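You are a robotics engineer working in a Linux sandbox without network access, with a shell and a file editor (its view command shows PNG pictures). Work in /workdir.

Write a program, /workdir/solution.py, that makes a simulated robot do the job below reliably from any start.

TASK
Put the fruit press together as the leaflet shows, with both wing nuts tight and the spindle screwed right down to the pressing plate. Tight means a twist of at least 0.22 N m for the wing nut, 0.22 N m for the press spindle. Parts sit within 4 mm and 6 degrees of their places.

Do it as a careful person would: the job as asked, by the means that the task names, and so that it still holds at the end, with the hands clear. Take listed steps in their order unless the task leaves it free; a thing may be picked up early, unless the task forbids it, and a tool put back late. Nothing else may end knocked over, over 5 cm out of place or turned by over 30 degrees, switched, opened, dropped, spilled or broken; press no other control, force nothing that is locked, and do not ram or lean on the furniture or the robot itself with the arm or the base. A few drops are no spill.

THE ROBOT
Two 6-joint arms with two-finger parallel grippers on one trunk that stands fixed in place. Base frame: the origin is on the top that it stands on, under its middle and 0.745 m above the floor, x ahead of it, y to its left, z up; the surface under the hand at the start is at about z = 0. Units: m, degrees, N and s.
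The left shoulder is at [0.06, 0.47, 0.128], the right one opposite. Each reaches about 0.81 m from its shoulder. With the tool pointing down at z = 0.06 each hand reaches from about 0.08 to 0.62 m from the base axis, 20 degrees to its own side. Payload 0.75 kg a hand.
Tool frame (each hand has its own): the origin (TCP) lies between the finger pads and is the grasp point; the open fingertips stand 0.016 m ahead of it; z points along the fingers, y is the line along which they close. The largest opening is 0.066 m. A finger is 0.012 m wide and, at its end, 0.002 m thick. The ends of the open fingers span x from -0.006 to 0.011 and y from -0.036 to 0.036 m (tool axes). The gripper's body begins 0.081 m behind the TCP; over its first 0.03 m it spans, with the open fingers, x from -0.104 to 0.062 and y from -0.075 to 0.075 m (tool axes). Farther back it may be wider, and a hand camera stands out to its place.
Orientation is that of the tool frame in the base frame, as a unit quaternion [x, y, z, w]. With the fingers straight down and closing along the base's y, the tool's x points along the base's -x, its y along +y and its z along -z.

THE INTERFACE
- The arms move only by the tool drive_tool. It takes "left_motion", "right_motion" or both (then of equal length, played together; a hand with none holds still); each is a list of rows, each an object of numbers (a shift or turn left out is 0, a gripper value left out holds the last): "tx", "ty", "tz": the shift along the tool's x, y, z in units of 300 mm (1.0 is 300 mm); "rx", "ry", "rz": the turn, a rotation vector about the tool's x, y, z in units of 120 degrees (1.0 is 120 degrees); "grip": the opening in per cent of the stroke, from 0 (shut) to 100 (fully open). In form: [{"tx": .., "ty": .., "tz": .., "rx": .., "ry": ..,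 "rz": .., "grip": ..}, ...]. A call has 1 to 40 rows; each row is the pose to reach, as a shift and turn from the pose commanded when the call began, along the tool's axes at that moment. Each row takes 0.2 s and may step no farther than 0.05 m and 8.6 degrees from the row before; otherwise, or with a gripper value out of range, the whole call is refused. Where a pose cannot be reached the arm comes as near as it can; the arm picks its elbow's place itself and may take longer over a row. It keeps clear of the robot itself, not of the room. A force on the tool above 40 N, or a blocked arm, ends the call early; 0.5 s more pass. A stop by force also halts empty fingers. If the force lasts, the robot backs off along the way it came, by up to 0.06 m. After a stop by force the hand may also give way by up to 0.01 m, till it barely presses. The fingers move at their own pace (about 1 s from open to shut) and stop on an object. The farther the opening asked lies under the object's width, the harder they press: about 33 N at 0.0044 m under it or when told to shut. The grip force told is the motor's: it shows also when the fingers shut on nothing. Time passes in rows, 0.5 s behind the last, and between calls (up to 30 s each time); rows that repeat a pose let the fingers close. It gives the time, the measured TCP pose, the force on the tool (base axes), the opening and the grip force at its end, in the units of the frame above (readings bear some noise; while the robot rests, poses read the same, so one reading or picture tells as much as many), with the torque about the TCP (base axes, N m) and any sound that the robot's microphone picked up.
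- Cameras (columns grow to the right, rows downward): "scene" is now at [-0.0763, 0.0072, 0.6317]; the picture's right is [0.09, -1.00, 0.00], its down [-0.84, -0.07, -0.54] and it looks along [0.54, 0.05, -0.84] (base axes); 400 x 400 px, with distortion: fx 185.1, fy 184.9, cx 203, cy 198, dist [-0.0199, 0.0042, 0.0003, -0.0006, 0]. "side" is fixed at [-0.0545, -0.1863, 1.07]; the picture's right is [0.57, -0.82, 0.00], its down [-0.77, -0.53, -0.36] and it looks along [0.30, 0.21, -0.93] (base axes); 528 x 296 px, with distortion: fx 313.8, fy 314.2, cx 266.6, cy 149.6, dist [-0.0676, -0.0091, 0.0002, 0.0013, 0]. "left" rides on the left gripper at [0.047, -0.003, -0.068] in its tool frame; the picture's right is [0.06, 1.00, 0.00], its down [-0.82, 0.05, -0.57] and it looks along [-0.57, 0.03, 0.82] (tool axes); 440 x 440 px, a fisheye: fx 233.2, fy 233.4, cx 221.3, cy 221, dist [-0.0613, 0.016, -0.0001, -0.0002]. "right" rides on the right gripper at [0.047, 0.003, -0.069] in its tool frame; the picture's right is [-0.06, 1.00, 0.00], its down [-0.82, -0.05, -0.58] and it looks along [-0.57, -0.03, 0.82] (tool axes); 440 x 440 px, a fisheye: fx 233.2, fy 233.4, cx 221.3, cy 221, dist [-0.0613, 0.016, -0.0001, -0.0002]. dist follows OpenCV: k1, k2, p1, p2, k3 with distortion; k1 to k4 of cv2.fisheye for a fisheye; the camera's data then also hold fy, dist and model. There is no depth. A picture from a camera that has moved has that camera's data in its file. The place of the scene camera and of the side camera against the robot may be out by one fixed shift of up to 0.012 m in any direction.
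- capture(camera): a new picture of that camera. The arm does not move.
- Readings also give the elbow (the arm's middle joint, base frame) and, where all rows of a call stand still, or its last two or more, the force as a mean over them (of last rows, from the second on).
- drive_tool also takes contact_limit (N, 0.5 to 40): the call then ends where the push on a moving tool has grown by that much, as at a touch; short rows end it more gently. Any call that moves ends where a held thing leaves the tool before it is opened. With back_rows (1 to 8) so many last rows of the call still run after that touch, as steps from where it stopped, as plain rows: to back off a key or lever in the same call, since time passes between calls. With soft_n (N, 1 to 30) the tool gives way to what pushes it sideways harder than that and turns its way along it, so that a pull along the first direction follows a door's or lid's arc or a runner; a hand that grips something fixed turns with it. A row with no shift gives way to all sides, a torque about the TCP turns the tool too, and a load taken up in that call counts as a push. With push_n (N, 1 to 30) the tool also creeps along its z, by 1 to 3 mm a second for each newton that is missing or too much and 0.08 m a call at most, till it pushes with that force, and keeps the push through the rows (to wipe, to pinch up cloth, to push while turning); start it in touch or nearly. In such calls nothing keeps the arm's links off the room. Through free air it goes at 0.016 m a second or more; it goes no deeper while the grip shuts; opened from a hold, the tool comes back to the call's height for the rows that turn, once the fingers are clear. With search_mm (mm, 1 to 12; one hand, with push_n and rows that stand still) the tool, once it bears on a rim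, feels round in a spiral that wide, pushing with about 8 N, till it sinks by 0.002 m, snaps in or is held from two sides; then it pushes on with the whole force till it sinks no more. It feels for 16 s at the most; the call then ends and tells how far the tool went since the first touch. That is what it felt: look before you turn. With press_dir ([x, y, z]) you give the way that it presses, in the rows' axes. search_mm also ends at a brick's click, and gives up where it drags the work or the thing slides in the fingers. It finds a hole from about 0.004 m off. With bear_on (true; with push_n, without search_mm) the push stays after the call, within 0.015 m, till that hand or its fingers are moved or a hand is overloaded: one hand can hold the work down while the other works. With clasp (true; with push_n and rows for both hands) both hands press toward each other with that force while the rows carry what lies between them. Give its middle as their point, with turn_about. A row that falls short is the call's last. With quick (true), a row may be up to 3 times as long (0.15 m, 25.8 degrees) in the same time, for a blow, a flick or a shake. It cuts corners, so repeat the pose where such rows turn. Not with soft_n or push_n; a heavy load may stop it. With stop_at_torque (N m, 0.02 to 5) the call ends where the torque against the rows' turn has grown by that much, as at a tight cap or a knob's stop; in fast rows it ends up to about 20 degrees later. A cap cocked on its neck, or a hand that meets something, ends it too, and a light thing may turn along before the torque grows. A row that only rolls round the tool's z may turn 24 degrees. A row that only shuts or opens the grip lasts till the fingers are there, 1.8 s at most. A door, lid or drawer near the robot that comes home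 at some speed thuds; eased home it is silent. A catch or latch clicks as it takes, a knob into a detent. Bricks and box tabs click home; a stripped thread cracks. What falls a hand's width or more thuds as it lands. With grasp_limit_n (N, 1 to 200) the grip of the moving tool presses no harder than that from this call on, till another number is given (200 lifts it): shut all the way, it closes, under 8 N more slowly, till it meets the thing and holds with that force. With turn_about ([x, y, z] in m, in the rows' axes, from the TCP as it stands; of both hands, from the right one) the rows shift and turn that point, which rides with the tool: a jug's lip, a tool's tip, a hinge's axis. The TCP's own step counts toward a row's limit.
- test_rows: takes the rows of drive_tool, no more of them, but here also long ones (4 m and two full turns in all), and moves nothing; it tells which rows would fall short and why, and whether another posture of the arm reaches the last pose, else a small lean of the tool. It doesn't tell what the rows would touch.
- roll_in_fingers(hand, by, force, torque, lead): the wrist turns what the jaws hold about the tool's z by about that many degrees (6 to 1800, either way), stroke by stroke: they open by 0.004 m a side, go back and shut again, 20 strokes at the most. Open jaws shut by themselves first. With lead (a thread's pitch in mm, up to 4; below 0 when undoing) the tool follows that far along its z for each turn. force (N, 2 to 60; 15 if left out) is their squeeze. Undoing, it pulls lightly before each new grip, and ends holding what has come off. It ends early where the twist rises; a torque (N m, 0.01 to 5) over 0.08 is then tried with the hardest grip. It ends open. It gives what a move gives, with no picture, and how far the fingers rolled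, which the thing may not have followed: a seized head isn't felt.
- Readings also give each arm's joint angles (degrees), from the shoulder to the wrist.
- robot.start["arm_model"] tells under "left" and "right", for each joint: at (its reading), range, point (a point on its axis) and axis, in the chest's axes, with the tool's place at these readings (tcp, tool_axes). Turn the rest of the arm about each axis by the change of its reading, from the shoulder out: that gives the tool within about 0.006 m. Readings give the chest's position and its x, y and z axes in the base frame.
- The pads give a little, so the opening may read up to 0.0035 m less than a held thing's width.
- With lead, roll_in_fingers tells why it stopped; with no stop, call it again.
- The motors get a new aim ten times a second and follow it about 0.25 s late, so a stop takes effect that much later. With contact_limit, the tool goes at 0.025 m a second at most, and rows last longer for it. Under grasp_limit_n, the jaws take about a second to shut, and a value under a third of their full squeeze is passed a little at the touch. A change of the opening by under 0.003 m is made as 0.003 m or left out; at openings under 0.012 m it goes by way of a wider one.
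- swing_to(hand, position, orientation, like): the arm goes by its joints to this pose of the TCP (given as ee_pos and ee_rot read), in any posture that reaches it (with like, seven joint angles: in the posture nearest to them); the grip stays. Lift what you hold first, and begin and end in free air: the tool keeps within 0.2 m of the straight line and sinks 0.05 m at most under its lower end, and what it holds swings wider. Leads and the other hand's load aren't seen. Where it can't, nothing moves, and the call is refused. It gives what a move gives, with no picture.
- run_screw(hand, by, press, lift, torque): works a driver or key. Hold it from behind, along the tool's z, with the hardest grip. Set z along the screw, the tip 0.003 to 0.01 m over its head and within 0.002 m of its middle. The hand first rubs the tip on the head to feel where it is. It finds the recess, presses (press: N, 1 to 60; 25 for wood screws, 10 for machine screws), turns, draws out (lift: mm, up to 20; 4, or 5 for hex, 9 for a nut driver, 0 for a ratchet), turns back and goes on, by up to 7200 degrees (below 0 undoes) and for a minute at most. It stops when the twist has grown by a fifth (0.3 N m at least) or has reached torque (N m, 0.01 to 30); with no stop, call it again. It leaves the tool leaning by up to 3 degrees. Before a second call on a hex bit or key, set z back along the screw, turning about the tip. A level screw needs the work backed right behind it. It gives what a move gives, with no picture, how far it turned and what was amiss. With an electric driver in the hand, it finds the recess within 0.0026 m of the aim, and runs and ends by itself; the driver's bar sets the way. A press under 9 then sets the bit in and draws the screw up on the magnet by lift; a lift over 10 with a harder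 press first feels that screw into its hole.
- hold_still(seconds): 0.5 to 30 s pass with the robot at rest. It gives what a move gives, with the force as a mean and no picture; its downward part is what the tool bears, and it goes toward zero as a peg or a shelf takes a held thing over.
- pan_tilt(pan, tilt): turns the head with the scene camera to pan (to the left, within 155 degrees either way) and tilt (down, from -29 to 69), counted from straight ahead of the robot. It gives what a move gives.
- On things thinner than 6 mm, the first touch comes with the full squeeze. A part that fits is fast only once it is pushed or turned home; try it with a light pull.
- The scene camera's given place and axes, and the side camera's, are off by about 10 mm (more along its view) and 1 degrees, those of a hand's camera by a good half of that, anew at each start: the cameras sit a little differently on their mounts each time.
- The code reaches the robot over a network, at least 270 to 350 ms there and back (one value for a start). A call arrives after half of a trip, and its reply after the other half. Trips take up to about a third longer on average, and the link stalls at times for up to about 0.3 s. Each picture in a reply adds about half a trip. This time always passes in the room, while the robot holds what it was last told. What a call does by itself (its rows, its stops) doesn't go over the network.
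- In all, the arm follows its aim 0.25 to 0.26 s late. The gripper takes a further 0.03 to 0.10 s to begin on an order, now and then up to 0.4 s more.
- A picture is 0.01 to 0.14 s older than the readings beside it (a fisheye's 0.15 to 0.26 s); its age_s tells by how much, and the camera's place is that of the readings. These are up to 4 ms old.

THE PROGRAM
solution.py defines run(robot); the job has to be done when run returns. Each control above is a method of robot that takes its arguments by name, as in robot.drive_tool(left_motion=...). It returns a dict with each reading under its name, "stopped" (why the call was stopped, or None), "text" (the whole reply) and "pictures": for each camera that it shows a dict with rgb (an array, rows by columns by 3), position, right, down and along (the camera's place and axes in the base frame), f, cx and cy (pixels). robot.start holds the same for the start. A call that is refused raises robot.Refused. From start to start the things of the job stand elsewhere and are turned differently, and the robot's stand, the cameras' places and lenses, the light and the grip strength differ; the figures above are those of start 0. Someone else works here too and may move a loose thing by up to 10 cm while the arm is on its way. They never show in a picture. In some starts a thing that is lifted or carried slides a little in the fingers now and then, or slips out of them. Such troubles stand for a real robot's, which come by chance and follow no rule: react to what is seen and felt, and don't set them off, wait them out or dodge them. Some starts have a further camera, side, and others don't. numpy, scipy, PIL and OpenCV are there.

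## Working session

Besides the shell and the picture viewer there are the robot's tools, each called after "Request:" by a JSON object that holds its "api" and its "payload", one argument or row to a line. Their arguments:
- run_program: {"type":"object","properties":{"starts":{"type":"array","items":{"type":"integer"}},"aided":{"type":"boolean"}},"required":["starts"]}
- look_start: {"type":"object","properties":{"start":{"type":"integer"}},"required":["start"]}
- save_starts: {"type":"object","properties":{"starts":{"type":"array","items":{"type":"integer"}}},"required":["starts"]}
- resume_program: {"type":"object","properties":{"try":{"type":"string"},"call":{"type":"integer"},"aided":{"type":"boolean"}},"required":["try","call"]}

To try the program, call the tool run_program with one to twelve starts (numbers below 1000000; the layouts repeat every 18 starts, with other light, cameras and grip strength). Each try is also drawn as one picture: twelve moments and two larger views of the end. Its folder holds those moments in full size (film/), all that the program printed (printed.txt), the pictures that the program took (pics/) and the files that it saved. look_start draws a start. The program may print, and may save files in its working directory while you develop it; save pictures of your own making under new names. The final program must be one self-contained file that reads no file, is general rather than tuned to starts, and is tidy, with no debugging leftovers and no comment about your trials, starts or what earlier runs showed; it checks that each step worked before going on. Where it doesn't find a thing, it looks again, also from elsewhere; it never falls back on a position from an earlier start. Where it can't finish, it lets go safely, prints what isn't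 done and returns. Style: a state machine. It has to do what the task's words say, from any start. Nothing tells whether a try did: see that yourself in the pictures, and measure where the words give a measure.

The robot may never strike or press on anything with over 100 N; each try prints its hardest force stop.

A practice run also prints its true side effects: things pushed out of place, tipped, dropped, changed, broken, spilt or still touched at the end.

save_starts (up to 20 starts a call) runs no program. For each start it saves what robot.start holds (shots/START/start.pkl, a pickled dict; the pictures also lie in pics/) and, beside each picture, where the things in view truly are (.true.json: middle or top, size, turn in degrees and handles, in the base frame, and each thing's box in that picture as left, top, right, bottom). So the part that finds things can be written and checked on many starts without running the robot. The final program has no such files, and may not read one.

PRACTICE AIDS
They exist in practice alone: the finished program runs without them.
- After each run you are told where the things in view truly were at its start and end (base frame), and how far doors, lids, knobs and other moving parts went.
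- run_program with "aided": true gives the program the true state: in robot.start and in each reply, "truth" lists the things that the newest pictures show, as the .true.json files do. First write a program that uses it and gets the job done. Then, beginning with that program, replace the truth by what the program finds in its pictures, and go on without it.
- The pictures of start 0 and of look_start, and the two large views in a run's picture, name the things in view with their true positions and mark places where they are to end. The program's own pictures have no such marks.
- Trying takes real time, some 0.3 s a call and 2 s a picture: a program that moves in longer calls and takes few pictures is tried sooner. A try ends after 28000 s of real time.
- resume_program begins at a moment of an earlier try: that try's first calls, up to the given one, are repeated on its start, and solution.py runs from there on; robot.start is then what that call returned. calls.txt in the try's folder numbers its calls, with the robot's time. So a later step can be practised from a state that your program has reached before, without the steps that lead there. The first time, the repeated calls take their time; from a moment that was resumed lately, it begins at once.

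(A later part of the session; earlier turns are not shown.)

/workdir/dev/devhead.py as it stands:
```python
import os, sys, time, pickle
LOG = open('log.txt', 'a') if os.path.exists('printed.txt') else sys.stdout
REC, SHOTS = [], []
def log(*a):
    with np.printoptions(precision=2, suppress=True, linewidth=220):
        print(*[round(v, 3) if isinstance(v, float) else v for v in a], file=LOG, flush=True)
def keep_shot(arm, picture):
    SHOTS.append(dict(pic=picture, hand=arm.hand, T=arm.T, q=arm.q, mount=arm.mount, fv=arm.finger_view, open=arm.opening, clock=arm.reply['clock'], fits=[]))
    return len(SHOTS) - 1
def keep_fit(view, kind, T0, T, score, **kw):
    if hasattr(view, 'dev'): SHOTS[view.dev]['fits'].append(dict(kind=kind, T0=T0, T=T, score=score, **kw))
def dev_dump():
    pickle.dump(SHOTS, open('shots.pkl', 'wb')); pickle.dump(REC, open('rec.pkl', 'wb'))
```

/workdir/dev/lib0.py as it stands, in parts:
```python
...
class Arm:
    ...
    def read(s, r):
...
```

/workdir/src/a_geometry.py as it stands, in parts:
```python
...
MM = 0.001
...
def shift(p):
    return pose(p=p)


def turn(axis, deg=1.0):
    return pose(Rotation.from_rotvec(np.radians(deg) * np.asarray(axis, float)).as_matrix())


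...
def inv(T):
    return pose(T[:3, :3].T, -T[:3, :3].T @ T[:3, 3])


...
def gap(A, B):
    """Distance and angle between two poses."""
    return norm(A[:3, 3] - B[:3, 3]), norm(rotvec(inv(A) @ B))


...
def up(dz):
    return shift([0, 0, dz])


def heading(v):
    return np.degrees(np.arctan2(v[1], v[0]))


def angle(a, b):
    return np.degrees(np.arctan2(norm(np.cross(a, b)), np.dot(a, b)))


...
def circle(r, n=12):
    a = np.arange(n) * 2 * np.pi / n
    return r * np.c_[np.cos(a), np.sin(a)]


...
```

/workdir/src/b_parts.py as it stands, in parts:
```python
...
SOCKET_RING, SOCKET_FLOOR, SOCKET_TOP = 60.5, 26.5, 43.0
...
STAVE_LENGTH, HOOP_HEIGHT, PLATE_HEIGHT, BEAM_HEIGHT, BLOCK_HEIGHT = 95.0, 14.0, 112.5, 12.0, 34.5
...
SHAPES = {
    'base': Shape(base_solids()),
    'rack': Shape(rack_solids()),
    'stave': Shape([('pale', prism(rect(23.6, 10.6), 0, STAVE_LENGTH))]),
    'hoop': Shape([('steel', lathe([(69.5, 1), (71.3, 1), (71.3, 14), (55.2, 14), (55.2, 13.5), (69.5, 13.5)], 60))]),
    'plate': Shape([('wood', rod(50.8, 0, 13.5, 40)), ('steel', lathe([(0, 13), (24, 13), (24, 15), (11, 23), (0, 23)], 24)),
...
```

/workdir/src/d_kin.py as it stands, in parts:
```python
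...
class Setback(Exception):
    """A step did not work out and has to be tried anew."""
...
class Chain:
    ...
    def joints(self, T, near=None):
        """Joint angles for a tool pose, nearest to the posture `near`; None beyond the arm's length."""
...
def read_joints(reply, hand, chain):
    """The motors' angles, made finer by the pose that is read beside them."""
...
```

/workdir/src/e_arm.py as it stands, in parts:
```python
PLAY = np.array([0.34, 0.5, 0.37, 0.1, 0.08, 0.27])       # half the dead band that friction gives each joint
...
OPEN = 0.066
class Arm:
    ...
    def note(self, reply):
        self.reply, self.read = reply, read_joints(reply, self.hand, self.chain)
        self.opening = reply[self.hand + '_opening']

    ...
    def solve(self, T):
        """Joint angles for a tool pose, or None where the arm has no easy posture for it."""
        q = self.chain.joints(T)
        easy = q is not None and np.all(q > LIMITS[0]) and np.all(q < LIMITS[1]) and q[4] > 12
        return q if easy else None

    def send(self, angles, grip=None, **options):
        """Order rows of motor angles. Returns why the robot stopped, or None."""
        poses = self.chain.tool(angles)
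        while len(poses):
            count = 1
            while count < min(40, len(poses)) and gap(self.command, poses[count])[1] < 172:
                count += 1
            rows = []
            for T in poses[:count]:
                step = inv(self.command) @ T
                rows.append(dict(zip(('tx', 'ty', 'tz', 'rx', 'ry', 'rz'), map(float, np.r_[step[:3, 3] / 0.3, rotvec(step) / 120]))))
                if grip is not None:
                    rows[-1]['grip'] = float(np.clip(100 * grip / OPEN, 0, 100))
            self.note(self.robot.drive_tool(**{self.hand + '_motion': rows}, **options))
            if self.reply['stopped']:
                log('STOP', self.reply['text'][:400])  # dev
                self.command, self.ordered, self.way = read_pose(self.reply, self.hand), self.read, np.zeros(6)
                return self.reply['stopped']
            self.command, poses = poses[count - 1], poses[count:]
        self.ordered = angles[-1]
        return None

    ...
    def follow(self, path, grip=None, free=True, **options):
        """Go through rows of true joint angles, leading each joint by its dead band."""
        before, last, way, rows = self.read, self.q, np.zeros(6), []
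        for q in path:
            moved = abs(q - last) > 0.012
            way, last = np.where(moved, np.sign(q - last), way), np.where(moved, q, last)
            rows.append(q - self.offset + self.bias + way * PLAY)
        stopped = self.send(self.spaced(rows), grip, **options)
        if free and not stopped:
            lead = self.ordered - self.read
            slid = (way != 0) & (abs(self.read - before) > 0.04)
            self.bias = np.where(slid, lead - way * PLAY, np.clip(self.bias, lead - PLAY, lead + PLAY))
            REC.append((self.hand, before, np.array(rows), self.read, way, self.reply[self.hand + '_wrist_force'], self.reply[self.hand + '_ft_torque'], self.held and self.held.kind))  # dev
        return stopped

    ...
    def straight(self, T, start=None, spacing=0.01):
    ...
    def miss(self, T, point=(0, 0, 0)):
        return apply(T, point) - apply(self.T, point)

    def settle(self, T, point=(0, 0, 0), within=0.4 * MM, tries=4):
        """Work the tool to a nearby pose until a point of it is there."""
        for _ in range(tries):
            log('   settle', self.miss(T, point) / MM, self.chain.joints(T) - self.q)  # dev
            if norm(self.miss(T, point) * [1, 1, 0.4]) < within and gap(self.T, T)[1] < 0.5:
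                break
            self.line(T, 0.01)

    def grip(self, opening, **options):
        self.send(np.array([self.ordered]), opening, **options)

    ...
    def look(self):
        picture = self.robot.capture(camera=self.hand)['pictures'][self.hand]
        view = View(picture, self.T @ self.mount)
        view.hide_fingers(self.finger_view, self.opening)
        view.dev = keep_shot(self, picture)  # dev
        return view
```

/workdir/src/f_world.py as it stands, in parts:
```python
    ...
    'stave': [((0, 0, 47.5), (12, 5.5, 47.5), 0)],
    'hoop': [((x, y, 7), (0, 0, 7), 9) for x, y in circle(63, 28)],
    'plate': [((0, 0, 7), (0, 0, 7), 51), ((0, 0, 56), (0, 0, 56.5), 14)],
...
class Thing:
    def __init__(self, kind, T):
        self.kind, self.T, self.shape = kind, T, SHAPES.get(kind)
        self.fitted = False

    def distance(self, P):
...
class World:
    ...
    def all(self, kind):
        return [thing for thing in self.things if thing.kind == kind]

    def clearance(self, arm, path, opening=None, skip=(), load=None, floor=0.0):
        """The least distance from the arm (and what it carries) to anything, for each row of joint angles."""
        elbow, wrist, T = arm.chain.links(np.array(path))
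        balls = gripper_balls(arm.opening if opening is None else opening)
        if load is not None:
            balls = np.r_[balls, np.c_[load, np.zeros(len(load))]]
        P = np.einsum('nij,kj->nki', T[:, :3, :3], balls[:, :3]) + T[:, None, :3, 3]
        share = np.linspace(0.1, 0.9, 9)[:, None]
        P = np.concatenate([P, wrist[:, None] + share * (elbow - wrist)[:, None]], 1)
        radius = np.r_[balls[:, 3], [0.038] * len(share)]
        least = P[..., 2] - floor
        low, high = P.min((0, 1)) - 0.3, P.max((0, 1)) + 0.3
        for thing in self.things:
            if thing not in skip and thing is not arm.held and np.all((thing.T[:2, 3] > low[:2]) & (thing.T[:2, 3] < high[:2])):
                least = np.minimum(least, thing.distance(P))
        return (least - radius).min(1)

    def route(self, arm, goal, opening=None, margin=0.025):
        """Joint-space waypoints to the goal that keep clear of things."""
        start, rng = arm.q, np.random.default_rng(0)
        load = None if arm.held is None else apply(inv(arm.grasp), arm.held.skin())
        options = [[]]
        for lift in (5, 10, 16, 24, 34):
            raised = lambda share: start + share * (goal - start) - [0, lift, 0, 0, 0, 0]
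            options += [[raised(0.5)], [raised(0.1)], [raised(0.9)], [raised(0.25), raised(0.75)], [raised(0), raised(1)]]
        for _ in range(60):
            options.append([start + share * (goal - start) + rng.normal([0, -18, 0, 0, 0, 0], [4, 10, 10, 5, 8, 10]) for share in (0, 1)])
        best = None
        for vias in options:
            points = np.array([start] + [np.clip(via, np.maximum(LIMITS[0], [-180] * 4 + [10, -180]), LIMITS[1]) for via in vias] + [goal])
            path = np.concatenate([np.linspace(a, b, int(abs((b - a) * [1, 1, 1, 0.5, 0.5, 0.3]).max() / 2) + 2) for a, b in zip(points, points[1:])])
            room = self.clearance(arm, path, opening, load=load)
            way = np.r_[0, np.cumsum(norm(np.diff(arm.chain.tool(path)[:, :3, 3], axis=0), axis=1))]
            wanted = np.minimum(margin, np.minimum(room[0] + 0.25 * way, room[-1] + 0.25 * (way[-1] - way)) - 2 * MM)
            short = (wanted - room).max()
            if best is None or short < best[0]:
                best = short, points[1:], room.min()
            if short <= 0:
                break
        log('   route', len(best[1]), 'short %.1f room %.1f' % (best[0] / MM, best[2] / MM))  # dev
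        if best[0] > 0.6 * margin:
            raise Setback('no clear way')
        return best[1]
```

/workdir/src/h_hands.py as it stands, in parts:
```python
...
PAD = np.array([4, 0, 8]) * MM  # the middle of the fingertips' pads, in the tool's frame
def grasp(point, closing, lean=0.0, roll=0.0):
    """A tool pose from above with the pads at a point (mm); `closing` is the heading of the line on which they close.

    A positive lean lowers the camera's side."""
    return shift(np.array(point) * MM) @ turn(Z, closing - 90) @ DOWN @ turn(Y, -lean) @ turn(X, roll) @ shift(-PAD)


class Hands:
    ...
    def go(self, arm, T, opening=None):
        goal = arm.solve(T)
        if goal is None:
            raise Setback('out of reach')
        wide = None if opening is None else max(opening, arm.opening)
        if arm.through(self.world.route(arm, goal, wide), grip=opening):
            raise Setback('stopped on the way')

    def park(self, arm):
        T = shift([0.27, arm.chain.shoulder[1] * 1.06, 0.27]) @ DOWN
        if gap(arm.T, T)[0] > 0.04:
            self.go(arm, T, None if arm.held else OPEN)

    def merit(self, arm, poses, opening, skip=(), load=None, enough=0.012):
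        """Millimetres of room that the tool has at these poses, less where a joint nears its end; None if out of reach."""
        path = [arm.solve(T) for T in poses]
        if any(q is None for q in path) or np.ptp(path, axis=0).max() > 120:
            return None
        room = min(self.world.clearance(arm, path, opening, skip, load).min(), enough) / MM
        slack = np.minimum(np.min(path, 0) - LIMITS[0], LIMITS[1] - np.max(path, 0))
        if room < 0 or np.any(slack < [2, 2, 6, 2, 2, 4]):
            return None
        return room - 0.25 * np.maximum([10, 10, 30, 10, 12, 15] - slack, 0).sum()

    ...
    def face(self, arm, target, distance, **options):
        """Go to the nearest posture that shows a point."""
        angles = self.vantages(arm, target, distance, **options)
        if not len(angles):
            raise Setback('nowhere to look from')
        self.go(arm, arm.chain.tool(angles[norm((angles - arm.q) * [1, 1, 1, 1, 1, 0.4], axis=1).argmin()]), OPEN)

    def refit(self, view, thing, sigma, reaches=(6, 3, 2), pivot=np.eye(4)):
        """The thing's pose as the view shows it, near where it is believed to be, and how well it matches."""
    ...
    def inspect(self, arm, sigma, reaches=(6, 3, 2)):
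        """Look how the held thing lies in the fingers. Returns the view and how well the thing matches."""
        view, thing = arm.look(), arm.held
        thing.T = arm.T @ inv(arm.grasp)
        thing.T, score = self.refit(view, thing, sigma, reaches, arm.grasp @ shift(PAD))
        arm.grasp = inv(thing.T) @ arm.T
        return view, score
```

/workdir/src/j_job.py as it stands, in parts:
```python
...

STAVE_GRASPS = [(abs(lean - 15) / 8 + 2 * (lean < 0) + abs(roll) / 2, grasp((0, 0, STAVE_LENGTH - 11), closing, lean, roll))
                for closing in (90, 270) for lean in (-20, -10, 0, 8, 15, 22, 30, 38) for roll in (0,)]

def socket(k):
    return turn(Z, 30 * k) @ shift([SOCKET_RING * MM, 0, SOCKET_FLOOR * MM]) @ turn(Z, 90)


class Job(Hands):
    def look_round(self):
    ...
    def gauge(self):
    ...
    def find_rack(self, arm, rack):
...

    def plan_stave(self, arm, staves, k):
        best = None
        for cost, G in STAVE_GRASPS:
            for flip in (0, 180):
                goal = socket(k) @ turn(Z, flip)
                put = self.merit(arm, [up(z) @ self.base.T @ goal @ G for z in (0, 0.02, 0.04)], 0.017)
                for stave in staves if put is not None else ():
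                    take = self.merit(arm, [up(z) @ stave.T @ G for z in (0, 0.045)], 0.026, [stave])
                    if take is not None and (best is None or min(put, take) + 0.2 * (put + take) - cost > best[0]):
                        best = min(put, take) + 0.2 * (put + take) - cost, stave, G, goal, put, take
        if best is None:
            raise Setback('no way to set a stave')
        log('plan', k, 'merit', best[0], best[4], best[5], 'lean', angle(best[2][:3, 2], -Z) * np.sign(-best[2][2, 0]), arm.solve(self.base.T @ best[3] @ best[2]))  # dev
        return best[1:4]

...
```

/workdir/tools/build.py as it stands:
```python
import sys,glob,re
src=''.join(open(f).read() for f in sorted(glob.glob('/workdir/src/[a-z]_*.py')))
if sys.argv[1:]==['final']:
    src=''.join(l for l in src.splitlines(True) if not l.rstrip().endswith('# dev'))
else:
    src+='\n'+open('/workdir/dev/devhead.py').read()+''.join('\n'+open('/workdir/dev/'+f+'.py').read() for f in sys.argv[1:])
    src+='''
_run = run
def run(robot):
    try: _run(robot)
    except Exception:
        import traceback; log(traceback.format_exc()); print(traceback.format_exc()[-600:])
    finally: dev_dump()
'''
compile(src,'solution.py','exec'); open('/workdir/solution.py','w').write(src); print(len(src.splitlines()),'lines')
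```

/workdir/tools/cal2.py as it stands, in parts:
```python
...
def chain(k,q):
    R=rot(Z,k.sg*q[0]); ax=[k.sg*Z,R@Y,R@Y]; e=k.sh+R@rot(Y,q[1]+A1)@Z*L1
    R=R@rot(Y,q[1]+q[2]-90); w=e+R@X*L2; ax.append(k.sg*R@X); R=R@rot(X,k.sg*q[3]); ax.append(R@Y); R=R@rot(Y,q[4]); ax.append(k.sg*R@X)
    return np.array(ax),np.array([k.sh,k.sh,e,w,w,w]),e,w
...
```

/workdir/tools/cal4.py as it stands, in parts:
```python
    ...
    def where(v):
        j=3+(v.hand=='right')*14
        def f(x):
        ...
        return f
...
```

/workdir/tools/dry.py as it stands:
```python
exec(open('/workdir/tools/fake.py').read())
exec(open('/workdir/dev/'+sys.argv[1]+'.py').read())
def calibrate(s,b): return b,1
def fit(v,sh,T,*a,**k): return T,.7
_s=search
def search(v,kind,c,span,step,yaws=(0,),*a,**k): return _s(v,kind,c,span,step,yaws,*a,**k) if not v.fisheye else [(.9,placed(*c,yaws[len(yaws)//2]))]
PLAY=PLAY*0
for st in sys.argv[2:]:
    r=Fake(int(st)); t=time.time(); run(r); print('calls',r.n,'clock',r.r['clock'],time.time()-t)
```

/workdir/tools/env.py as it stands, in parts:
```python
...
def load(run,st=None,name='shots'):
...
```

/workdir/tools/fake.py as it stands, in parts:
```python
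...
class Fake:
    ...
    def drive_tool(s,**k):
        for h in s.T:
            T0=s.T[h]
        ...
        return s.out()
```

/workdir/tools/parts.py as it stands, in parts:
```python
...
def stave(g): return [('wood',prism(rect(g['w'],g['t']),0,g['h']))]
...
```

View /workdir/v/a.png

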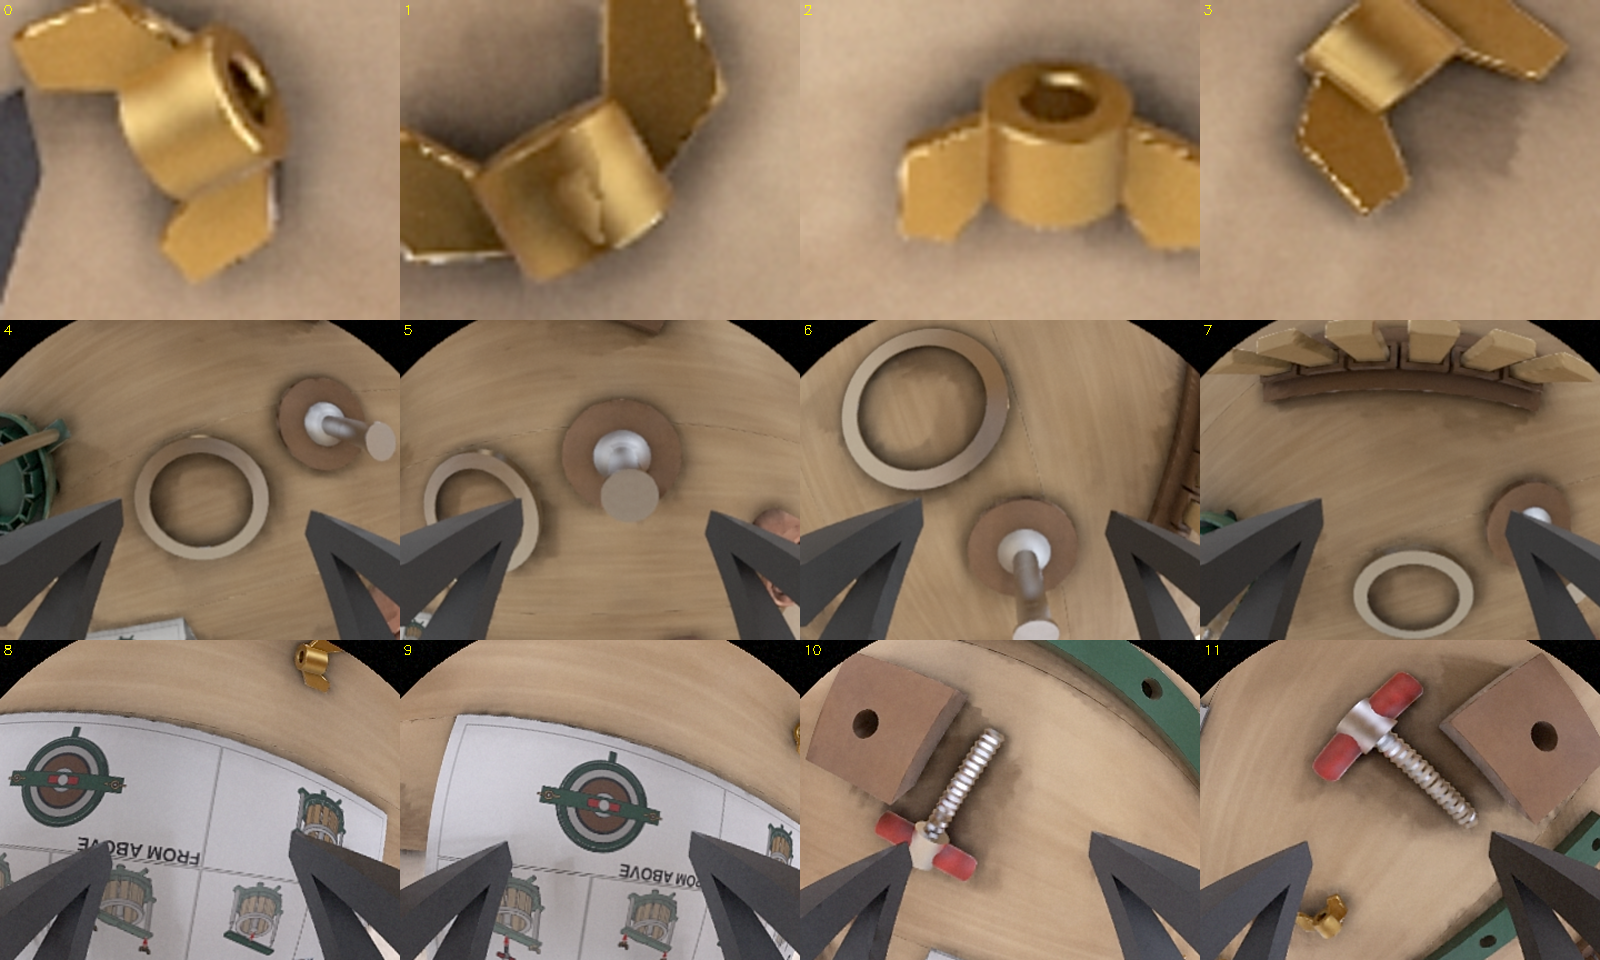

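```bash
cd /workdir; cat >> dev/devhead.py <<'E'
import types
class Counted:
    def __init__(s, robot, n=0): s.r, s.n, s.start, s.Refused = robot, n, robot.start, robot.Refused
    def __getattr__(s, name):
        def call(**k):
            out = getattr(s.r, name)(**k); s.n += 1
            text = out.get('text', '')
            for line in text.splitlines():
                if any(w in line.lower() for w in ('sound', 'heard', 'click', 'thud', 'crack', 'slip', 'left the')): log('TEXT', s.n, line[:200])
            return out
        return call
    def __reduce__(s): return (int, (s.n,))
def _module():
    m = types.ModuleType(__name__); m.__dict__.update(globals()); sys.modules[__name__] = m
def checkpoint(job, name):
    if not isinstance(job.robot, Counted): return
    _module(); pickle.dump(job, open('cp_%s.pkl' % name, 'wb')); log('CHECKPOINT', name, 'call', job.robot.n, 'clock', job.left.reply['clock'], job.right.reply['clock'])
def restore(robot, path):
    _module(); job = pickle.load(open('/workdir/runs/' + path, 'rb')); robot.n = job.robot; job.robot = robot
    for a in job.arms: a.robot = robot
    return job
E
python - <<'E'
s=open('tools/build.py').read()
s=s.replace("try: _run(robot)","try: _run(Counted(robot))")
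open('tools/build.py','w').write(s)
s=open('src/f_world.py').read()
s=s.replace("""        self.kind, self.T, self.shape = kind, T, SHAPES.get(kind)
        self.fitted = False
""","""        self.kind, self.T, self.fitted = kind, T, False

    @property
    def shape(self):
        return SHAPES.get(self.kind)
""")
s=s.replace("        log('   route', len(best[1]), 'short %.1f room %.1f' % (best[0] / MM, best[2] / MM))  # dev\n","        best[0] > 0 and log('   route', len(best[1]), 'short %.1f room %.1f' % (best[0] / MM, best[2] / MM))  # dev\n")
s=s.replace("""    'hoop': [((x, y, 7), (0, 0, 7), 9) for x, y in circle(63, 28)],""","""    'hoop': [((x, y, 7), (0, 0, 7), 9) for x, y in circle(63, 28)],""")
open('src/f_world.py','w').write(s)
s=open('src/e_arm.py').read()
s=s.replace("""            self.bias = np.where(slid, lead - way * PLAY, np.clip(self.bias, lead - PLAY, lead + PLAY))
""","""            gain = 0.85 if abs(self.read - before).max() > 4 else 0.45
            self.bias += gain * (np.where(slid, lead - way * PLAY, np.clip(self.bias, lead - PLAY, lead + PLAY)) - self.bias)
""")
s=s.replace("within=0.4 * MM, tries=4","within=0.8 * MM, tries=3").replace("gap(self.T, T)[1] < 0.5","gap(self.T, T)[1] < 0.7")
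s=s.replace("            log('   settle', self.miss(T, point) / MM, self.chain.joints(T) - self.q)  # dev\n","            log('   settle', self.miss(T, point) / MM)  # dev\n")
s=s.replace('''    def grip(self''','''    def press(self, T, shake=0.0):
        """Aim at a pose that something may be in the way of, circling round it by `shake` at the end."""
        path = self.straight(T, spacing=0.003)
        if shake:
            path += [self.chain.joints(shift([x, y, 0]) @ T) for x, y in np.r_[circle(shake / 2, 6), circle(shake, 8), [[0, 0]]]]
        if any(q is None for q in path) or self.follow(path, free=False):
            raise Setback('blocked')

    def grip(self''')
s=s.replace("            self.note(self.robot.drive_tool(","            self.note(self.robot.drive_tool(")
s=s.replace("        self.reply, self.read = reply, read_joints(reply, self.hand, self.chain)","        self.reply, self.read = reply, read_joints(reply, self.hand, self.chain)")
open('src/e_arm.py','w').write(s)

s=open('src/h_hands.py').read()
s+='''
    def plan(self, arm, thing, goals, grasps, turns, width, rise):
        """Choose how to hold a thing so that it can be taken and set at one of the goals, coming from `rise` above.

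        `grasps` are (cost, tool pose on the thing) and `turns` the turns that leave the thing looking the same.
        Returns (merit, thing's pose, grasp, goal) or None."""
        def best(poses, heights, G, opening):
            rated = [(self.merit(arm, [up(z) @ T @ G for z in heights], opening, [thing]), T) for T in poses]
            return max((pair for pair in rated if pair[0] is not None), key=lambda pair: pair[0], default=None)

        plans = []
        for cost, G in grasps:
            take = best([thing.T @ S for S in turns], (0, 0.02, 0.045), G, width + 0.011)
            put = take and best([goal @ S for goal in goals for S in turns], (0, rise / 2, rise), G, width + 0.006)
            if put:
                plans.append((min(take[0], put[0]) + 0.2 * (take[0] + put[0]) - cost, take[1], G, put[1], take[0], put[0]))
        found = max(plans, key=lambda plan: plan[0], default=None)
        found and log('plan', thing.kind, len(plans), 'merit', found[0], found[4], found[5], 'lean', angle(found[2][:3, 2], -Z) * np.sign(-found[2][2, 0]), arm.solve(found[1] @ found[2]), arm.solve(found[3] @ found[2]))  # dev
        return found and found[:4]

    def take(self, arm, thing, G, width, sigma, lift=0.03):
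        self.go(arm, up(0.045) @ thing.T @ G, min(width + 0.035, OPEN))
        T, score = self.refit(arm.look(), thing, sigma, (6, 4, 2), G @ shift(PAD))
        thing.T = T
        arm.line(up(0.022) @ thing.T @ G, grip=width + 0.011)
        arm.line(thing.T @ G, 0.008)
        arm.settle(thing.T @ G, PAD, 1.2 * MM, 2)
        arm.grip(0)
        log('gripped', arm.opening, arm.reply[arm.hand + '_grip_force'], inv(thing.T @ G)[:3] @ arm.T[:, 3] / MM)  # dev
        if abs(arm.opening + 0.0012 - width) > 0.003:
            raise Setback('missed the ' + thing.kind)
        arm.held, arm.grasp = thing, inv(thing.T) @ arm.T
        arm.line(up(lift) @ arm.T, 0.012)

    def lower(self, arm, goal, rim, slack=0.002):
        """Let the held thing down to its goal; it meets its seat `rim` above that. Tells how high above the goal it ends."""
        T, foot = goal @ arm.grasp, inv(arm.grasp)[:3, 3]
        height = lambda: -arm.miss(T, foot)[2]
        arm.line(up(rim + 0.004) @ T)
        arm.settle(up(rim + 0.004) @ T, foot)
        for aim in ([rim - 0.006] if rim > 0.009 else []) + [-0.003]:
            for shake in (0, 0.002, 0.004):
                arm.press(up(aim) @ T, shake)
                log('  lower aim %.1f' % (aim / MM), shake, -arm.miss(T, foot) / MM, arm.reply[arm.hand + '_wrist_force'])  # dev
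                if height() < max(aim + 0.0035, slack):
                    break
            else:
                break
        return height()

    def release(self, arm, width, rise=0.035):
        thing = arm.held
        arm.follow([arm.q], free=False)
        thing.T = arm.T @ inv(arm.grasp)
        arm.grip(width + 0.006)
        arm.held = None
        arm.line(up(rise) @ arm.T, 0.012)
'''
open('src/h_hands.py','w').write(s)

s=open('src/j_job.py').read()
a=s.index("    def plan_stave")
s=s[:a]+'''    def aim_at_base(self, arm, place, sigma):
        """Look at the held thing and the base together; returns where the thing has to go."""
        view, score = self.inspect(arm, sigma)
        base, score = self.refit(view, self.base, [1.5, 1.5, 0.4, 0.1, 0.1, 0.6], (4, 3, 2), up(0.04))
        return base @ place

    def set_stave(self, arm, rack, k):
        plans = [(self.plan(arm, stave, [self.base.T @ socket(k)], STAVE_GRASPS, HALF_TURNS, 0.011, 0.035), stave) for stave in (rack.staves[0], rack.staves[-1])]
        (_, stave_T, G, goal), stave = max((pair for pair in plans if pair[0]), key=lambda pair: pair[0][0])
        stave.T, place = stave_T, inv(self.base.T) @ goal
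        self.take(arm, stave, G, 0.011, [1.2, 1, 0.4, 0.5, 0.5, 2])
        rack.staves.remove(stave)
        self.go(arm, up(0.03) @ goal @ arm.grasp)
        goal = self.aim_at_base(arm, place, [1.5, 1, 0.7, 0.6, 1.5, 1])
        height = self.lower(arm, goal, (SOCKET_TOP - SOCKET_FLOOR) * MM)
        self.release(arm, 0.011)
        stave.T = self.base.T @ place
        return height

    def find(self, arm, thing, span=0.03):
        self.face(arm, thing.T[:3, 3] + [0, 0, 0.02], 0.27, tilts=(20,))
        view, yaw = arm.look(), heading(thing.T[:3, 0])
        yaws = np.arange(yaw - 9, yaw + 10, 1.5) if thing.kind in ('beam', 'block') else [yaw]
        score, thing.T = search(view, thing.kind, thing.T[:2, 3], (span, span), 0.002, yaws)[0]
        log('search', thing.kind, score)  # dev
        thing.T, score = self.refit(view, thing, [4, 4, 0.5, 0.2, 0.2, 2 if len(yaws) > 1 else 0.01], (6, 4, 2))
        thing.fitted = True

    def mount(self, arm, thing, place, grasps, turns, width, rim, sigma):
        self.find(arm, thing)
        _, thing.T, G, goal = self.plan(arm, thing, [self.base.T @ place], grasps, turns, width, rim + 0.012)
        place = inv(self.base.T) @ goal
        self.take(arm, thing, G, width, [2, 2, 0.4, 0.2, 0.2, sigma[5]])
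        self.inspect(arm, sigma)
        self.go(arm, up(rim + 0.012) @ goal @ arm.grasp)
        goal = self.aim_at_base(arm, place, sigma)
        height = self.lower(arm, goal, rim)
        self.inspect(arm, sigma)
        self.release(arm, width)
        thing.T = self.base.T @ place
        arm.grip(OPEN)
        thing.T, score = self.refit(arm.look(), thing, [1.5, 1.5, 3, 1, 1, sigma[5]])
        return height
'''
s=s.replace('''STAVE_GRASPS = [(abs(lean - 15) / 8 + 2 * (lean < 0) + abs(roll) / 2, grasp((0, 0, STAVE_LENGTH - 11), closing, lean, roll))
                for closing in (90, 270) for lean in (-20, -10, 0, 8, 15, 22, 30, 38) for roll in (0,)]''','''HALF_TURNS, TWELFTH_TURNS = [turn(Z, 180 * k) for k in range(2)], [turn(Z, 30 * k) for k in range(12)]
STAVE_GRASPS = [(abs(lean - 15) / 8 + 2 * (lean < 0), grasp((0, 0, STAVE_LENGTH - 11), 90, lean)) for lean in (-20, -10, 0, 8, 15, 22, 30, 38)]
HOOP_GRASPS = [(abs(lean - 10) / 8, grasp((63.2, 0, 14), 0, lean)) for lean in (0, 10, 20)]
PLATE_GRASPS = [(abs(lean - 25) / 8, grasp((0, 0, PLATE_HEIGHT - 6), 0, lean)) for lean in (15, 25, 35, 42)]
BEAM_GRASPS = [(abs(lean - 30) / 8, grasp((0, 0, 10), 90, lean)) for lean in (0, 10, 20, 30, 36)]''')
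open('src/j_job.py','w').write(s)
E
cat > dev/e6.py <<'E'
def run(robot):
    job = Job(robot); job.look_round(); job.gauge(); W = job.world
    for arm, ks in ((job.left, (3, 2, 4, 1, 5, 0)), (job.right, (9, 10, 8, 11, 7, 6))):
        rack = max(job.world.all('rack'), key=lambda r: r.T[1, 3] * arm.chain.shoulder[1])
        job.find_rack(arm, rack)
        for k in ks: log('RESULT', k, job.set_stave(arm, rack, k) / MM, arm.reply['clock'])
        job.park(arm)
    checkpoint(job, 'staves')
    log('RESULT hoop', job.mount(job.left, W.all('hoop')[0], up(0.1105) @ turn(Z, 15), HOOP_GRASPS, TWELFTH_TURNS, 0.016, 0.011, [1, 1, 1, 1, 1, 0.01]))
    checkpoint(job, 'hoop')
    log('RESULT plate', job.mount(job.left, W.all('plate')[0], up(0.023), PLATE_GRASPS, TWELFTH_TURNS, 0.027, 0.102, [1, 1, 1, 2, 2, 0.01]))
    job.park(job.left); checkpoint(job, 'plate')
    log('RESULT beam', job.mount(job.right, W.all('beam')[0], up(0.150) @ turn(Z, 90), BEAM_GRASPS, HALF_TURNS, 0.030, 0.0215, [1.5, 0.7, 0.7, 0.7, 1, 1]))
    job.park(job.right); checkpoint(job, 'beam')
E
python tools/build.py e6; cd tools; sed -i 's/max(r\[.grip.\]\*.00066,.009)/max(r["grip"]*.00066,s.r[h+"_opening"]-.0122 if r["grip"]==0 else 0)/' fake.py; for s in 0 2 4 10 15; do python dry.py e6 $s 2>&1| grep  "plan [hpb]\|SETB\|calls\|Error\|File\|line \|route" | cut -c1-170| head -20; done
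```

```text
1170 lines
   route 3 short 1.0 room 5.5
   route 3 short 0.5 room 5.5
   route 3 short 4.7 room 10.7
plan hoop 3 merit 4.563 4.991 2.971 lean 10.0 [  22.61   38.6    72.11   10.5    70.89 -100.97] [ 48.55  25.22  73.26   4.65  72.59 -27.5 ]
plan plate 4 merit 16.8 12.0 12.0 lean 25.0 [  -6.83    4.38  110.48   26.45   70.4  -107.  ] [ 50.64  13.68  92.97  19.09  55.06 -47.84]
plan beam 3 merit 3.145 0.621 12.0 lean 30.0 [ 31.03  13.44 122.08  45.53  34.01 -89.12] [ 58.67  31.58  60.44  17.    62.79 -35.76]
calls 218 clock 299.1999999999916 16.252511739730835
   route 3 short 1.5 room 5.5
   route 3 short 4.8 room 5.5
plan hoop 3 merit 4.25 4.991 2.71 lean 10.0 [ 64.42  23.52  98.73  -4.68  66.86 156.61] [71.28 39.82 48.37 -9.98 91.13 86.02]
plan plate 3 merit 15.55 12.0 12.0 lean 35.0 [  11.08  -10.49  131.58   41.13   58.84 -100.87] [70.66 28.52 73.25 -8.78 44.03 15.1 ]
plan beam 5 merit 3.145 0.621 12.0 lean 30.0 [ 37.51   9.9  127.67 -26.12  64.29 143.56] [ 51.6    1.31 105.09  23.33  51.65 -49.44]
calls 218 clock 309.599999999991 15.792052745819092
plan hoop 3 merit 4.563 4.991 2.971 lean 10.0 [  36.72   50.34   50.1     5.96   87.62 -143.95] [64.04 32.39 61.37 -9.76 83.89 76.88]
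plan plate 3 merit 16.632 12.0 11.86 lean 25.0 [  1.79  20.08  87.96  26.22  72.95 -96.24] [62.37 29.21 68.72  0.32 57.07 -0.74]
plan beam 5 merit 3.145 0.621 12.0 lean 30.0 [  -9.81   13.67  121.72   34.3    58.61 -127.67] [ 51.11  13.02  89.49  21.15  54.33 -44.78]
calls 222 clock 320.79999999999035 14.523722648620605
   route 3 short 1.3 room 5.5
   route 3 short 1.9 room 5.5
   route 3 short 3.3 room 5.5
plan hoop 3 merit 4.563 4.991 2.971 lean 10.0 [  39.23   41.19   67.33    6.42   79.32 -142.39] [63.04 34.63 57.52 -9.69 85.31 75.62]
  File "/workdir/tools/dry.py", line 9, in <module>
    r=Fake(int(st)); t=time.time(); run(r); print('calls',r.n,'clock',r.r['clock'],time.time()-t)
  File "<string>", line 11, in run
  File "/workdir/src/j_job.py", line 97, in mount
  File "/workdir/src/j_job.py", line 88, in find
  File "/workdir/src/h_hands.py", line 58, in face
   route 3 short 0.3 room 5.5
   route 3 short 0.6 room 5.5
   route 3 short 0.4 room 5.5
plan hoop 3 merit 4.563 4.991 2.971 lean 10.0 [ 41.98  13.39 115.13 -12.09  54.19 109.3 ] [ 55.35  32.4   61.35   2.93  76.67 -17.08]
plan plate 4 merit 16.8 12.0 12.0 lean 25.0 [ -0.29  16.44  93.53  26.37  72.09 -98.99] [ 58.6   20.37  82.95  14.17  55.21 -34.3 ]
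plan beam 5 merit 3.145 0.621 12.0 lean 30.0 [  13.96    4.08  136.31   46.58   41.92 -112.17] [ 56.44  17.82  82.46  20.89  56.65 -44.55]
calls 218 clock 306.1999999999912 15.414041996002197
```

```bash
cd /workdir; python - <<'E'
s=open('src/f_world.py').read()
s=s.replace("load=None, floor=0.0):","load=None, table=1):").replace("least = P[..., 2] - floor","least = table * (P[..., 2] - radius) + radius")
s=s.replace('''to anything, for each row of joint angles."""''','''to anything, for each row of joint angles.

        The distance to the table counts `table` times."""''')
open('src/f_world.py','w').write(s)
s=open('src/h_hands.py').read()
s=s.replace("self.world.clearance(arm, path, opening, skip, load).min()","self.world.clearance(arm, path, opening, skip, load, 4).min()")
open('src/h_hands.py','w').write(s)
s=open('src/j_job.py').read()
s=s.replace("grasp((0, 0, 10), 90, lean)","grasp((0, 0, 12.5), 90, lean)").replace("0.27, tilts=(20,))","0.27, tilts=(20, 40))")
open('src/j_job.py','w').write(s)
E
python tools/build.py e6
```

```text
1172 lines
```

Request:
{"api": "run_program", "payload": {
  "starts": [0,4]
}}

```text
start 0: the program ran to its end; ended at 659 s after 329 calls; force stops 0; side effects: none; picture: runs/009_start0/film.png
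truly, at the start (base frame, m): press stave middle [0.261, 0.44, 0.06], turned -116.0 degrees; press stave middle [0.244, 0.404, 0.06], turned -116.0 degrees; press stave middle [0.226, 0.368, 0.06], turned -116.0 degrees; press stave middle [0.208, 0.332, 0.06], turned -116.0 degrees; press stave middle [0.191, 0.296, 0.06], turned -116.0 degrees; press stave middle [0.173, 0.26, 0.06], turned -116.0 degrees; press stave middle [0.23, -0.162, 0.06], turned -90.0 degrees; press stave middle [0.23, -0.202, 0.06], turned -90.0 degrees; press stave middle [0.23, -0.242, 0.06], turned -90.0 degrees; press stave middle [0.23, -0.282, 0.06], turned -90.0 degrees; press stave middle [0.23, -0.322, 0.06], turned -90.0 degrees; press stave middle [0.23, -0.362, 0.06], turned -90.0 degrees; press hoop middle [0.461, 0.261, 0.007], turned -92.0 degrees; pressing plate middle [0.414, 0.414, 0.056], turned -102.0 degrees; press beam middle [0.36, -0.215, 0.006], turned -95.0 degrees; wing nut middle [0.528, -0.016, 0.009], turned -164.0 degrees
truly, at the end (base frame, m): press stave middle [0.381, 0.05, 0.074], turned 90.0 degrees; press stave middle [0.267, 0.08, 0.074], turned -120.0 degrees; press stave middle [0.372, 0.08, 0.074], turned 120.0 degrees; press stave middle [0.289, 0.103, 0.074], turned -150.0 degrees; press stave middle [0.35, 0.102, 0.074], turned -30.0 degrees; press stave middle [0.32, 0.111, 0.074], turned -179.0 degrees; press stave middle [0.259, 0.05, 0.074], turned -90.0 degrees; press stave middle [0.268, 0.02, 0.074], turned -60.0 degrees; press stave middle [0.373, 0.02, 0.074], turned -121.0 degrees; press stave middle [0.29, -0.002, 0.074], turned 150.0 degrees; press stave middle [0.344, -0.019, 0.085], turned -156.0 degrees; press stave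 middle [0.32, -0.011, 0.074], turned 0.0 degrees; press hoop middle [0.32, 0.049, 0.117], turned -79.0 degrees; pressing plate middle [0.32, 0.05, 0.082], turned -101.0 degrees; press beam middle [0.32, 0.051, 0.156], turned -90.0 degrees; wing nut middle [0.528, -0.016, 0.009], turned -164.0 degrees

start 4: the program ran to its end; ended at 134 s after 62 calls; force stops 1, the hardest at 40 N; side effects: press stave is still touched; picture: runs/009_start4/film.png
truly, at the start (base frame, m): press stave middle [0.233, 0.352, 0.06], turned -88.0 degrees; press stave middle [0.235, 0.312, 0.06], turned -88.0 degrees; press stave middle [0.236, 0.272, 0.06], turned -88.0 degrees; press stave middle [0.238, 0.232, 0.06], turned -88.0 degrees; press stave middle [0.239, 0.192, 0.06], turned -88.0 degrees; press stave middle [0.241, 0.152, 0.06], turned -88.0 degrees; press stave middle [0.204, -0.267, 0.06], turned -66.0 degrees; press stave middle [0.221, -0.303, 0.06], turned -66.0 degrees; press stave middle [0.237, -0.34, 0.06], turned -66.0 degrees; press stave middle [0.254, -0.376, 0.06], turned -66.0 degrees; press stave middle [0.27, -0.412, 0.06], turned -66.0 degrees; press stave middle [0.287, -0.449, 0.06], turned -66.0 degrees; press hoop middle [0.462, 0.18, 0.007], turned 99.0 degrees; pressing plate middle [0.506, 0.358, 0.056], turned -14.0 degrees; press beam middle [0.367, -0.43, 0.006], turned -86.0 degrees; wing nut middle [0.466, -0.161, 0.009], turned 107.0 degrees
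truly, at the end (base frame, m): press stave middle [0.286, 0.115, 0.012], turned 143.0 degrees; press stave middle [0.229, 0.312, 0.06], turned -86.0 degrees; press stave middle [0.232, 0.272, 0.06], turned -86.0 degrees; press stave middle [0.235, 0.232, 0.06], turned -86.0 degrees; press stave middle [0.237, 0.192, 0.06], turned -86.0 degrees; press stave middle [0.243, 0.151, 0.06], turned -87.0 degrees; press stave middle [0.204, -0.267, 0.06], turned -66.0 degrees; press stave middle [0.221, -0.303, 0.06], turned -66.0 degrees; press stave middle [0.237, -0.34, 0.06], turned -66.0 degrees; press stave middle [0.254, -0.376, 0.06], turned -66.0 degrees; press stave middle [0.27, -0.412, 0.06], turned -66.0 degrees; press stave middle [0.287, -0.449, 0.06], turned -66.0 degrees; press hoop middle [0.462, 0.18, 0.007], turned 99.0 degrees; pressing plate middle [0.506, 0.358, 0.056], turned -14.0 degrees; press beam middle [0.367, -0.43, 0.006], turned -86.0 degrees; wing nut middle [0.466, -0.161, 0.009], turned 107.0 degrees
 call last):
  File "solution.py", line 1169, in run
    try: _run(Counted(robot))
         ~~~~^^^^^^^^^^^^^^^^
  File "solution.py", line 1157, in run
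    for k in ks: log('RESULT', k, job.set_stave(arm, rack, k) / MM, arm.reply['clock'])
                                  ~~~~~~~~~~~~~^^^^^^^^^^^^^^
  File "solution.py", line 1083, in set_stave
    self.take(arm, stave, G, 0.011, [1.2, 1, 0.4, 0.5, 0.5, 2])
    ~~~~~~~~~^^^^^^^^^^^^^^^^^^^^^^^^^^^^^^^^^^^^^^^^^^^^^^^^^^
  File "solution.py", line 979, in take
    raise Setback('missed the ' + thing.kind)
<run_path>.Setback: missed the stave
```

```bash
cd /workdir; for s in 0 4; do grep "RESULT\|STOP\|TEXT\|Error\|CHECK\|Setb" runs/009_start$s/log.txt | cut -c1-100 | tr '\n' ';'; echo; done; sed -n '/CHECKPOINT staves/,$p' runs/009_start0/log.txt | cut -c1-150
```

```text
RESULT 3 -1.083 112.1;RESULT 2 1.051 155.9;RESULT 4 -1.659 188.5;RESULT 1 -0.721 218.6;RESULT 5 0.762 248.8;RESULT 0 2.268 289.8;RESULT 9 1.228 335.6;RESULT 10 16.224 371.6;RESULT 8 -1.097 401.4;RESULT 11 -0.9 444.4;RESULT 7 3.574 488.2;RESULT 6 16.419 523.1;CHECKPOINT staves call 258 clock 294.1 528.2;RESULT hoop 0.0;CHECKPOINT hoop call 281 clock 563.9 528.2;RESULT plate 0.003;CHECKPOINT plate call 304 clock 613.8 528.2;RESULT beam 0.001;CHECKPOINT beam call 329 clock 613.8 658.7;
RESULT 3 17.121 120.5;STOP clock: 132.8;    for k in ks: log('RESULT', k, job.set_stave(arm, rack, k) / MM, arm.reply['clock']);    raise Setback('missed the ' + thing.kind);<run_path>.Setback: missed the stave;
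CHECKPOINT staves call 258 clock 294.1 528.2
search hoop 0.664
  fit 38 hoop 0.72 [-3.92  4.71 -0.23] [-0. -0. -0.]
plan hoop 3 merit 5.965 12.0 2.971 lean 10.0 [ 20.73  35.58  77.65  10.45  63.58 -73.67] [ 49.82  27.59  69.42   4.4   73.97 -26.03]
  fit 39 hoop 0.72 [-0.66  1.   -0.34] [ 0.18 -0.03 -0.  ]
   settle [-0.84  0.41  0.09]
gripped 0.015 32.7 [0.04 0.31 0.93]
  fit 40 hoop 0.59 [1.24 0.25 0.  ] [-0.36 -0.37  0.  ]
  fit 41 hoop 0.61 [ 0.46  0.07 -0.97] [-0.2   1.35  0.  ]
  fit 41 base 0.41 [ 0.21 -0.33  0.26] [-0.01  0.    0.07]
   settle [ 0.27 -1.16  2.3 ]
   settle [-0.42 -1.3   3.32]
   settle [1.17 0.21 5.  ]
  lower aim 5.0 0 [-0.17 -0.25  5.5 ] [4.2, -6.6, -0.5]
  lower aim -3.0 0 [ 1.28 -0.79  0.04] [1.2, -0.9, 2.0]
  fit 42 hoop 0.65 [ 0.04 -0.01  0.12] [-1.2  -0.01  0.  ]
  fit 43 hoop 0.68 [ 0.1  -0.57 -0.27] [ 0.23 -0.41 -0.  ]
RESULT hoop 0.0
CHECKPOINT hoop call 281 clock 563.9 528.2
search plate 0.895
  fit 44 plate 0.59 [-3.7   0.33  0.08] [-0.05 -0.03  0.  ]
plan plate 4 merit 16.8 12.0 12.0 lean 25.0 [  -4.38    5.04  109.63   26.78   69.57 -104.82] [ 52.04  15.77  89.91  18.36  55.53 -45.86]
  fit 45 plate 0.57 [-0.8  -0.19 -0.23] [-0.1   0.31  0.  ]
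   settle [-0.93  0.56 -0.68]
gripped 0.024 33.3 [-0.99  0.05  1.38]
  fit 46 plate 0.61 [-0.87  0.4  -0.14] [-0.25  0.69  0.  ]
  fit 47 plate 0.64 [0.02 0.01 0.  ] [ 0.08  0.11 -0.  ]
  fit 47 base 0.32 [ 0.17  0.2  -0.  ] [ 0.   -0.    0.02]
   settle [-0.33 -0.25  1.05]
  lower aim 96.0 0 [-0.19  0.16 93.93] [5.3, -5.0, 0.5]
  lower aim -3.0 0 [ 0.35 -3.48  3.12] [0.0, 0.9, 7.5]
  lower aim -3.0 0.002 [ 1.48 -4.42  3.03] [3.1, -4.1, 3.8]
  lower aim -3.0 0.004 [ 1.74 -3.23  2.67] [4.3, -3.8, 1.7]
  fit 48 plate 0.67 [-0.04  0.28 -0.48] [ 0.69  1.56 -0.  ]
  fit 49 plate 0.67 [0.32 0.43 3.09] [ 0.54 -0.16  0.  ]
RESULT plate 0.003
CHECKPOINT plate call 304 clock 613.8 528.2
search beam 1.0
  fit 50 beam 0.70 [ 4.19 -7.4   0.06] [0.   0.   0.09]
plan beam 3 merit 16.8 12.0 12.0 lean 30.0 [ 27.58  12.38 123.08  45.36  36.58 -93.32] [ 57.82  28.32  65.4   17.67  61.42 -37.29]
  fit 51 beam 0.71 [-0.43 -1.17 -0.26] [0.01 0.02 0.04]
   settle [ 0.01 -0.92  0.22]
gripped 0.03 33.0 [-0.69  0.01  1.07]
  fit 52 beam 0.58 [ 0.07  0.16 -0.31] [-0.07 -0.25  0.2 ]
  fit 53 beam 0.53 [ 0.12  0.02 -0.14] [-0.04  0.13  0.07]
  fit 53 base 0.01 [-0.19 -0.1  -0.01] [-0.  0.  0.]
   settle [-3.45  0.75  1.06]
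   settle [-1.46 -0.36  1.27]
   settle [-1.28 -0.41  1.26]
  lower aim 15.5 0 [-0.37  0.24 20.42] [2.4, 4.8, -0.5]
  lower aim 15.5 0.002 [ 0.7  -0.75 14.1 ] [-4.0, -5.3, -4.9]
  lower aim -3.0 0 [0.42 0.13 0.59] [0.1, 0.7, 0.0]
  fit 54 beam 0.55 [ 0.07 -0.01 -0.29] [ 0.04  0.75 -0.07]
  fit 55 beam 0.58 [-0.15  0.56  0.92] [-0.11  0.65  0.28]
RESULT beam 0.001
CHECKPOINT beam call 329 clock 613.8 658.7
```

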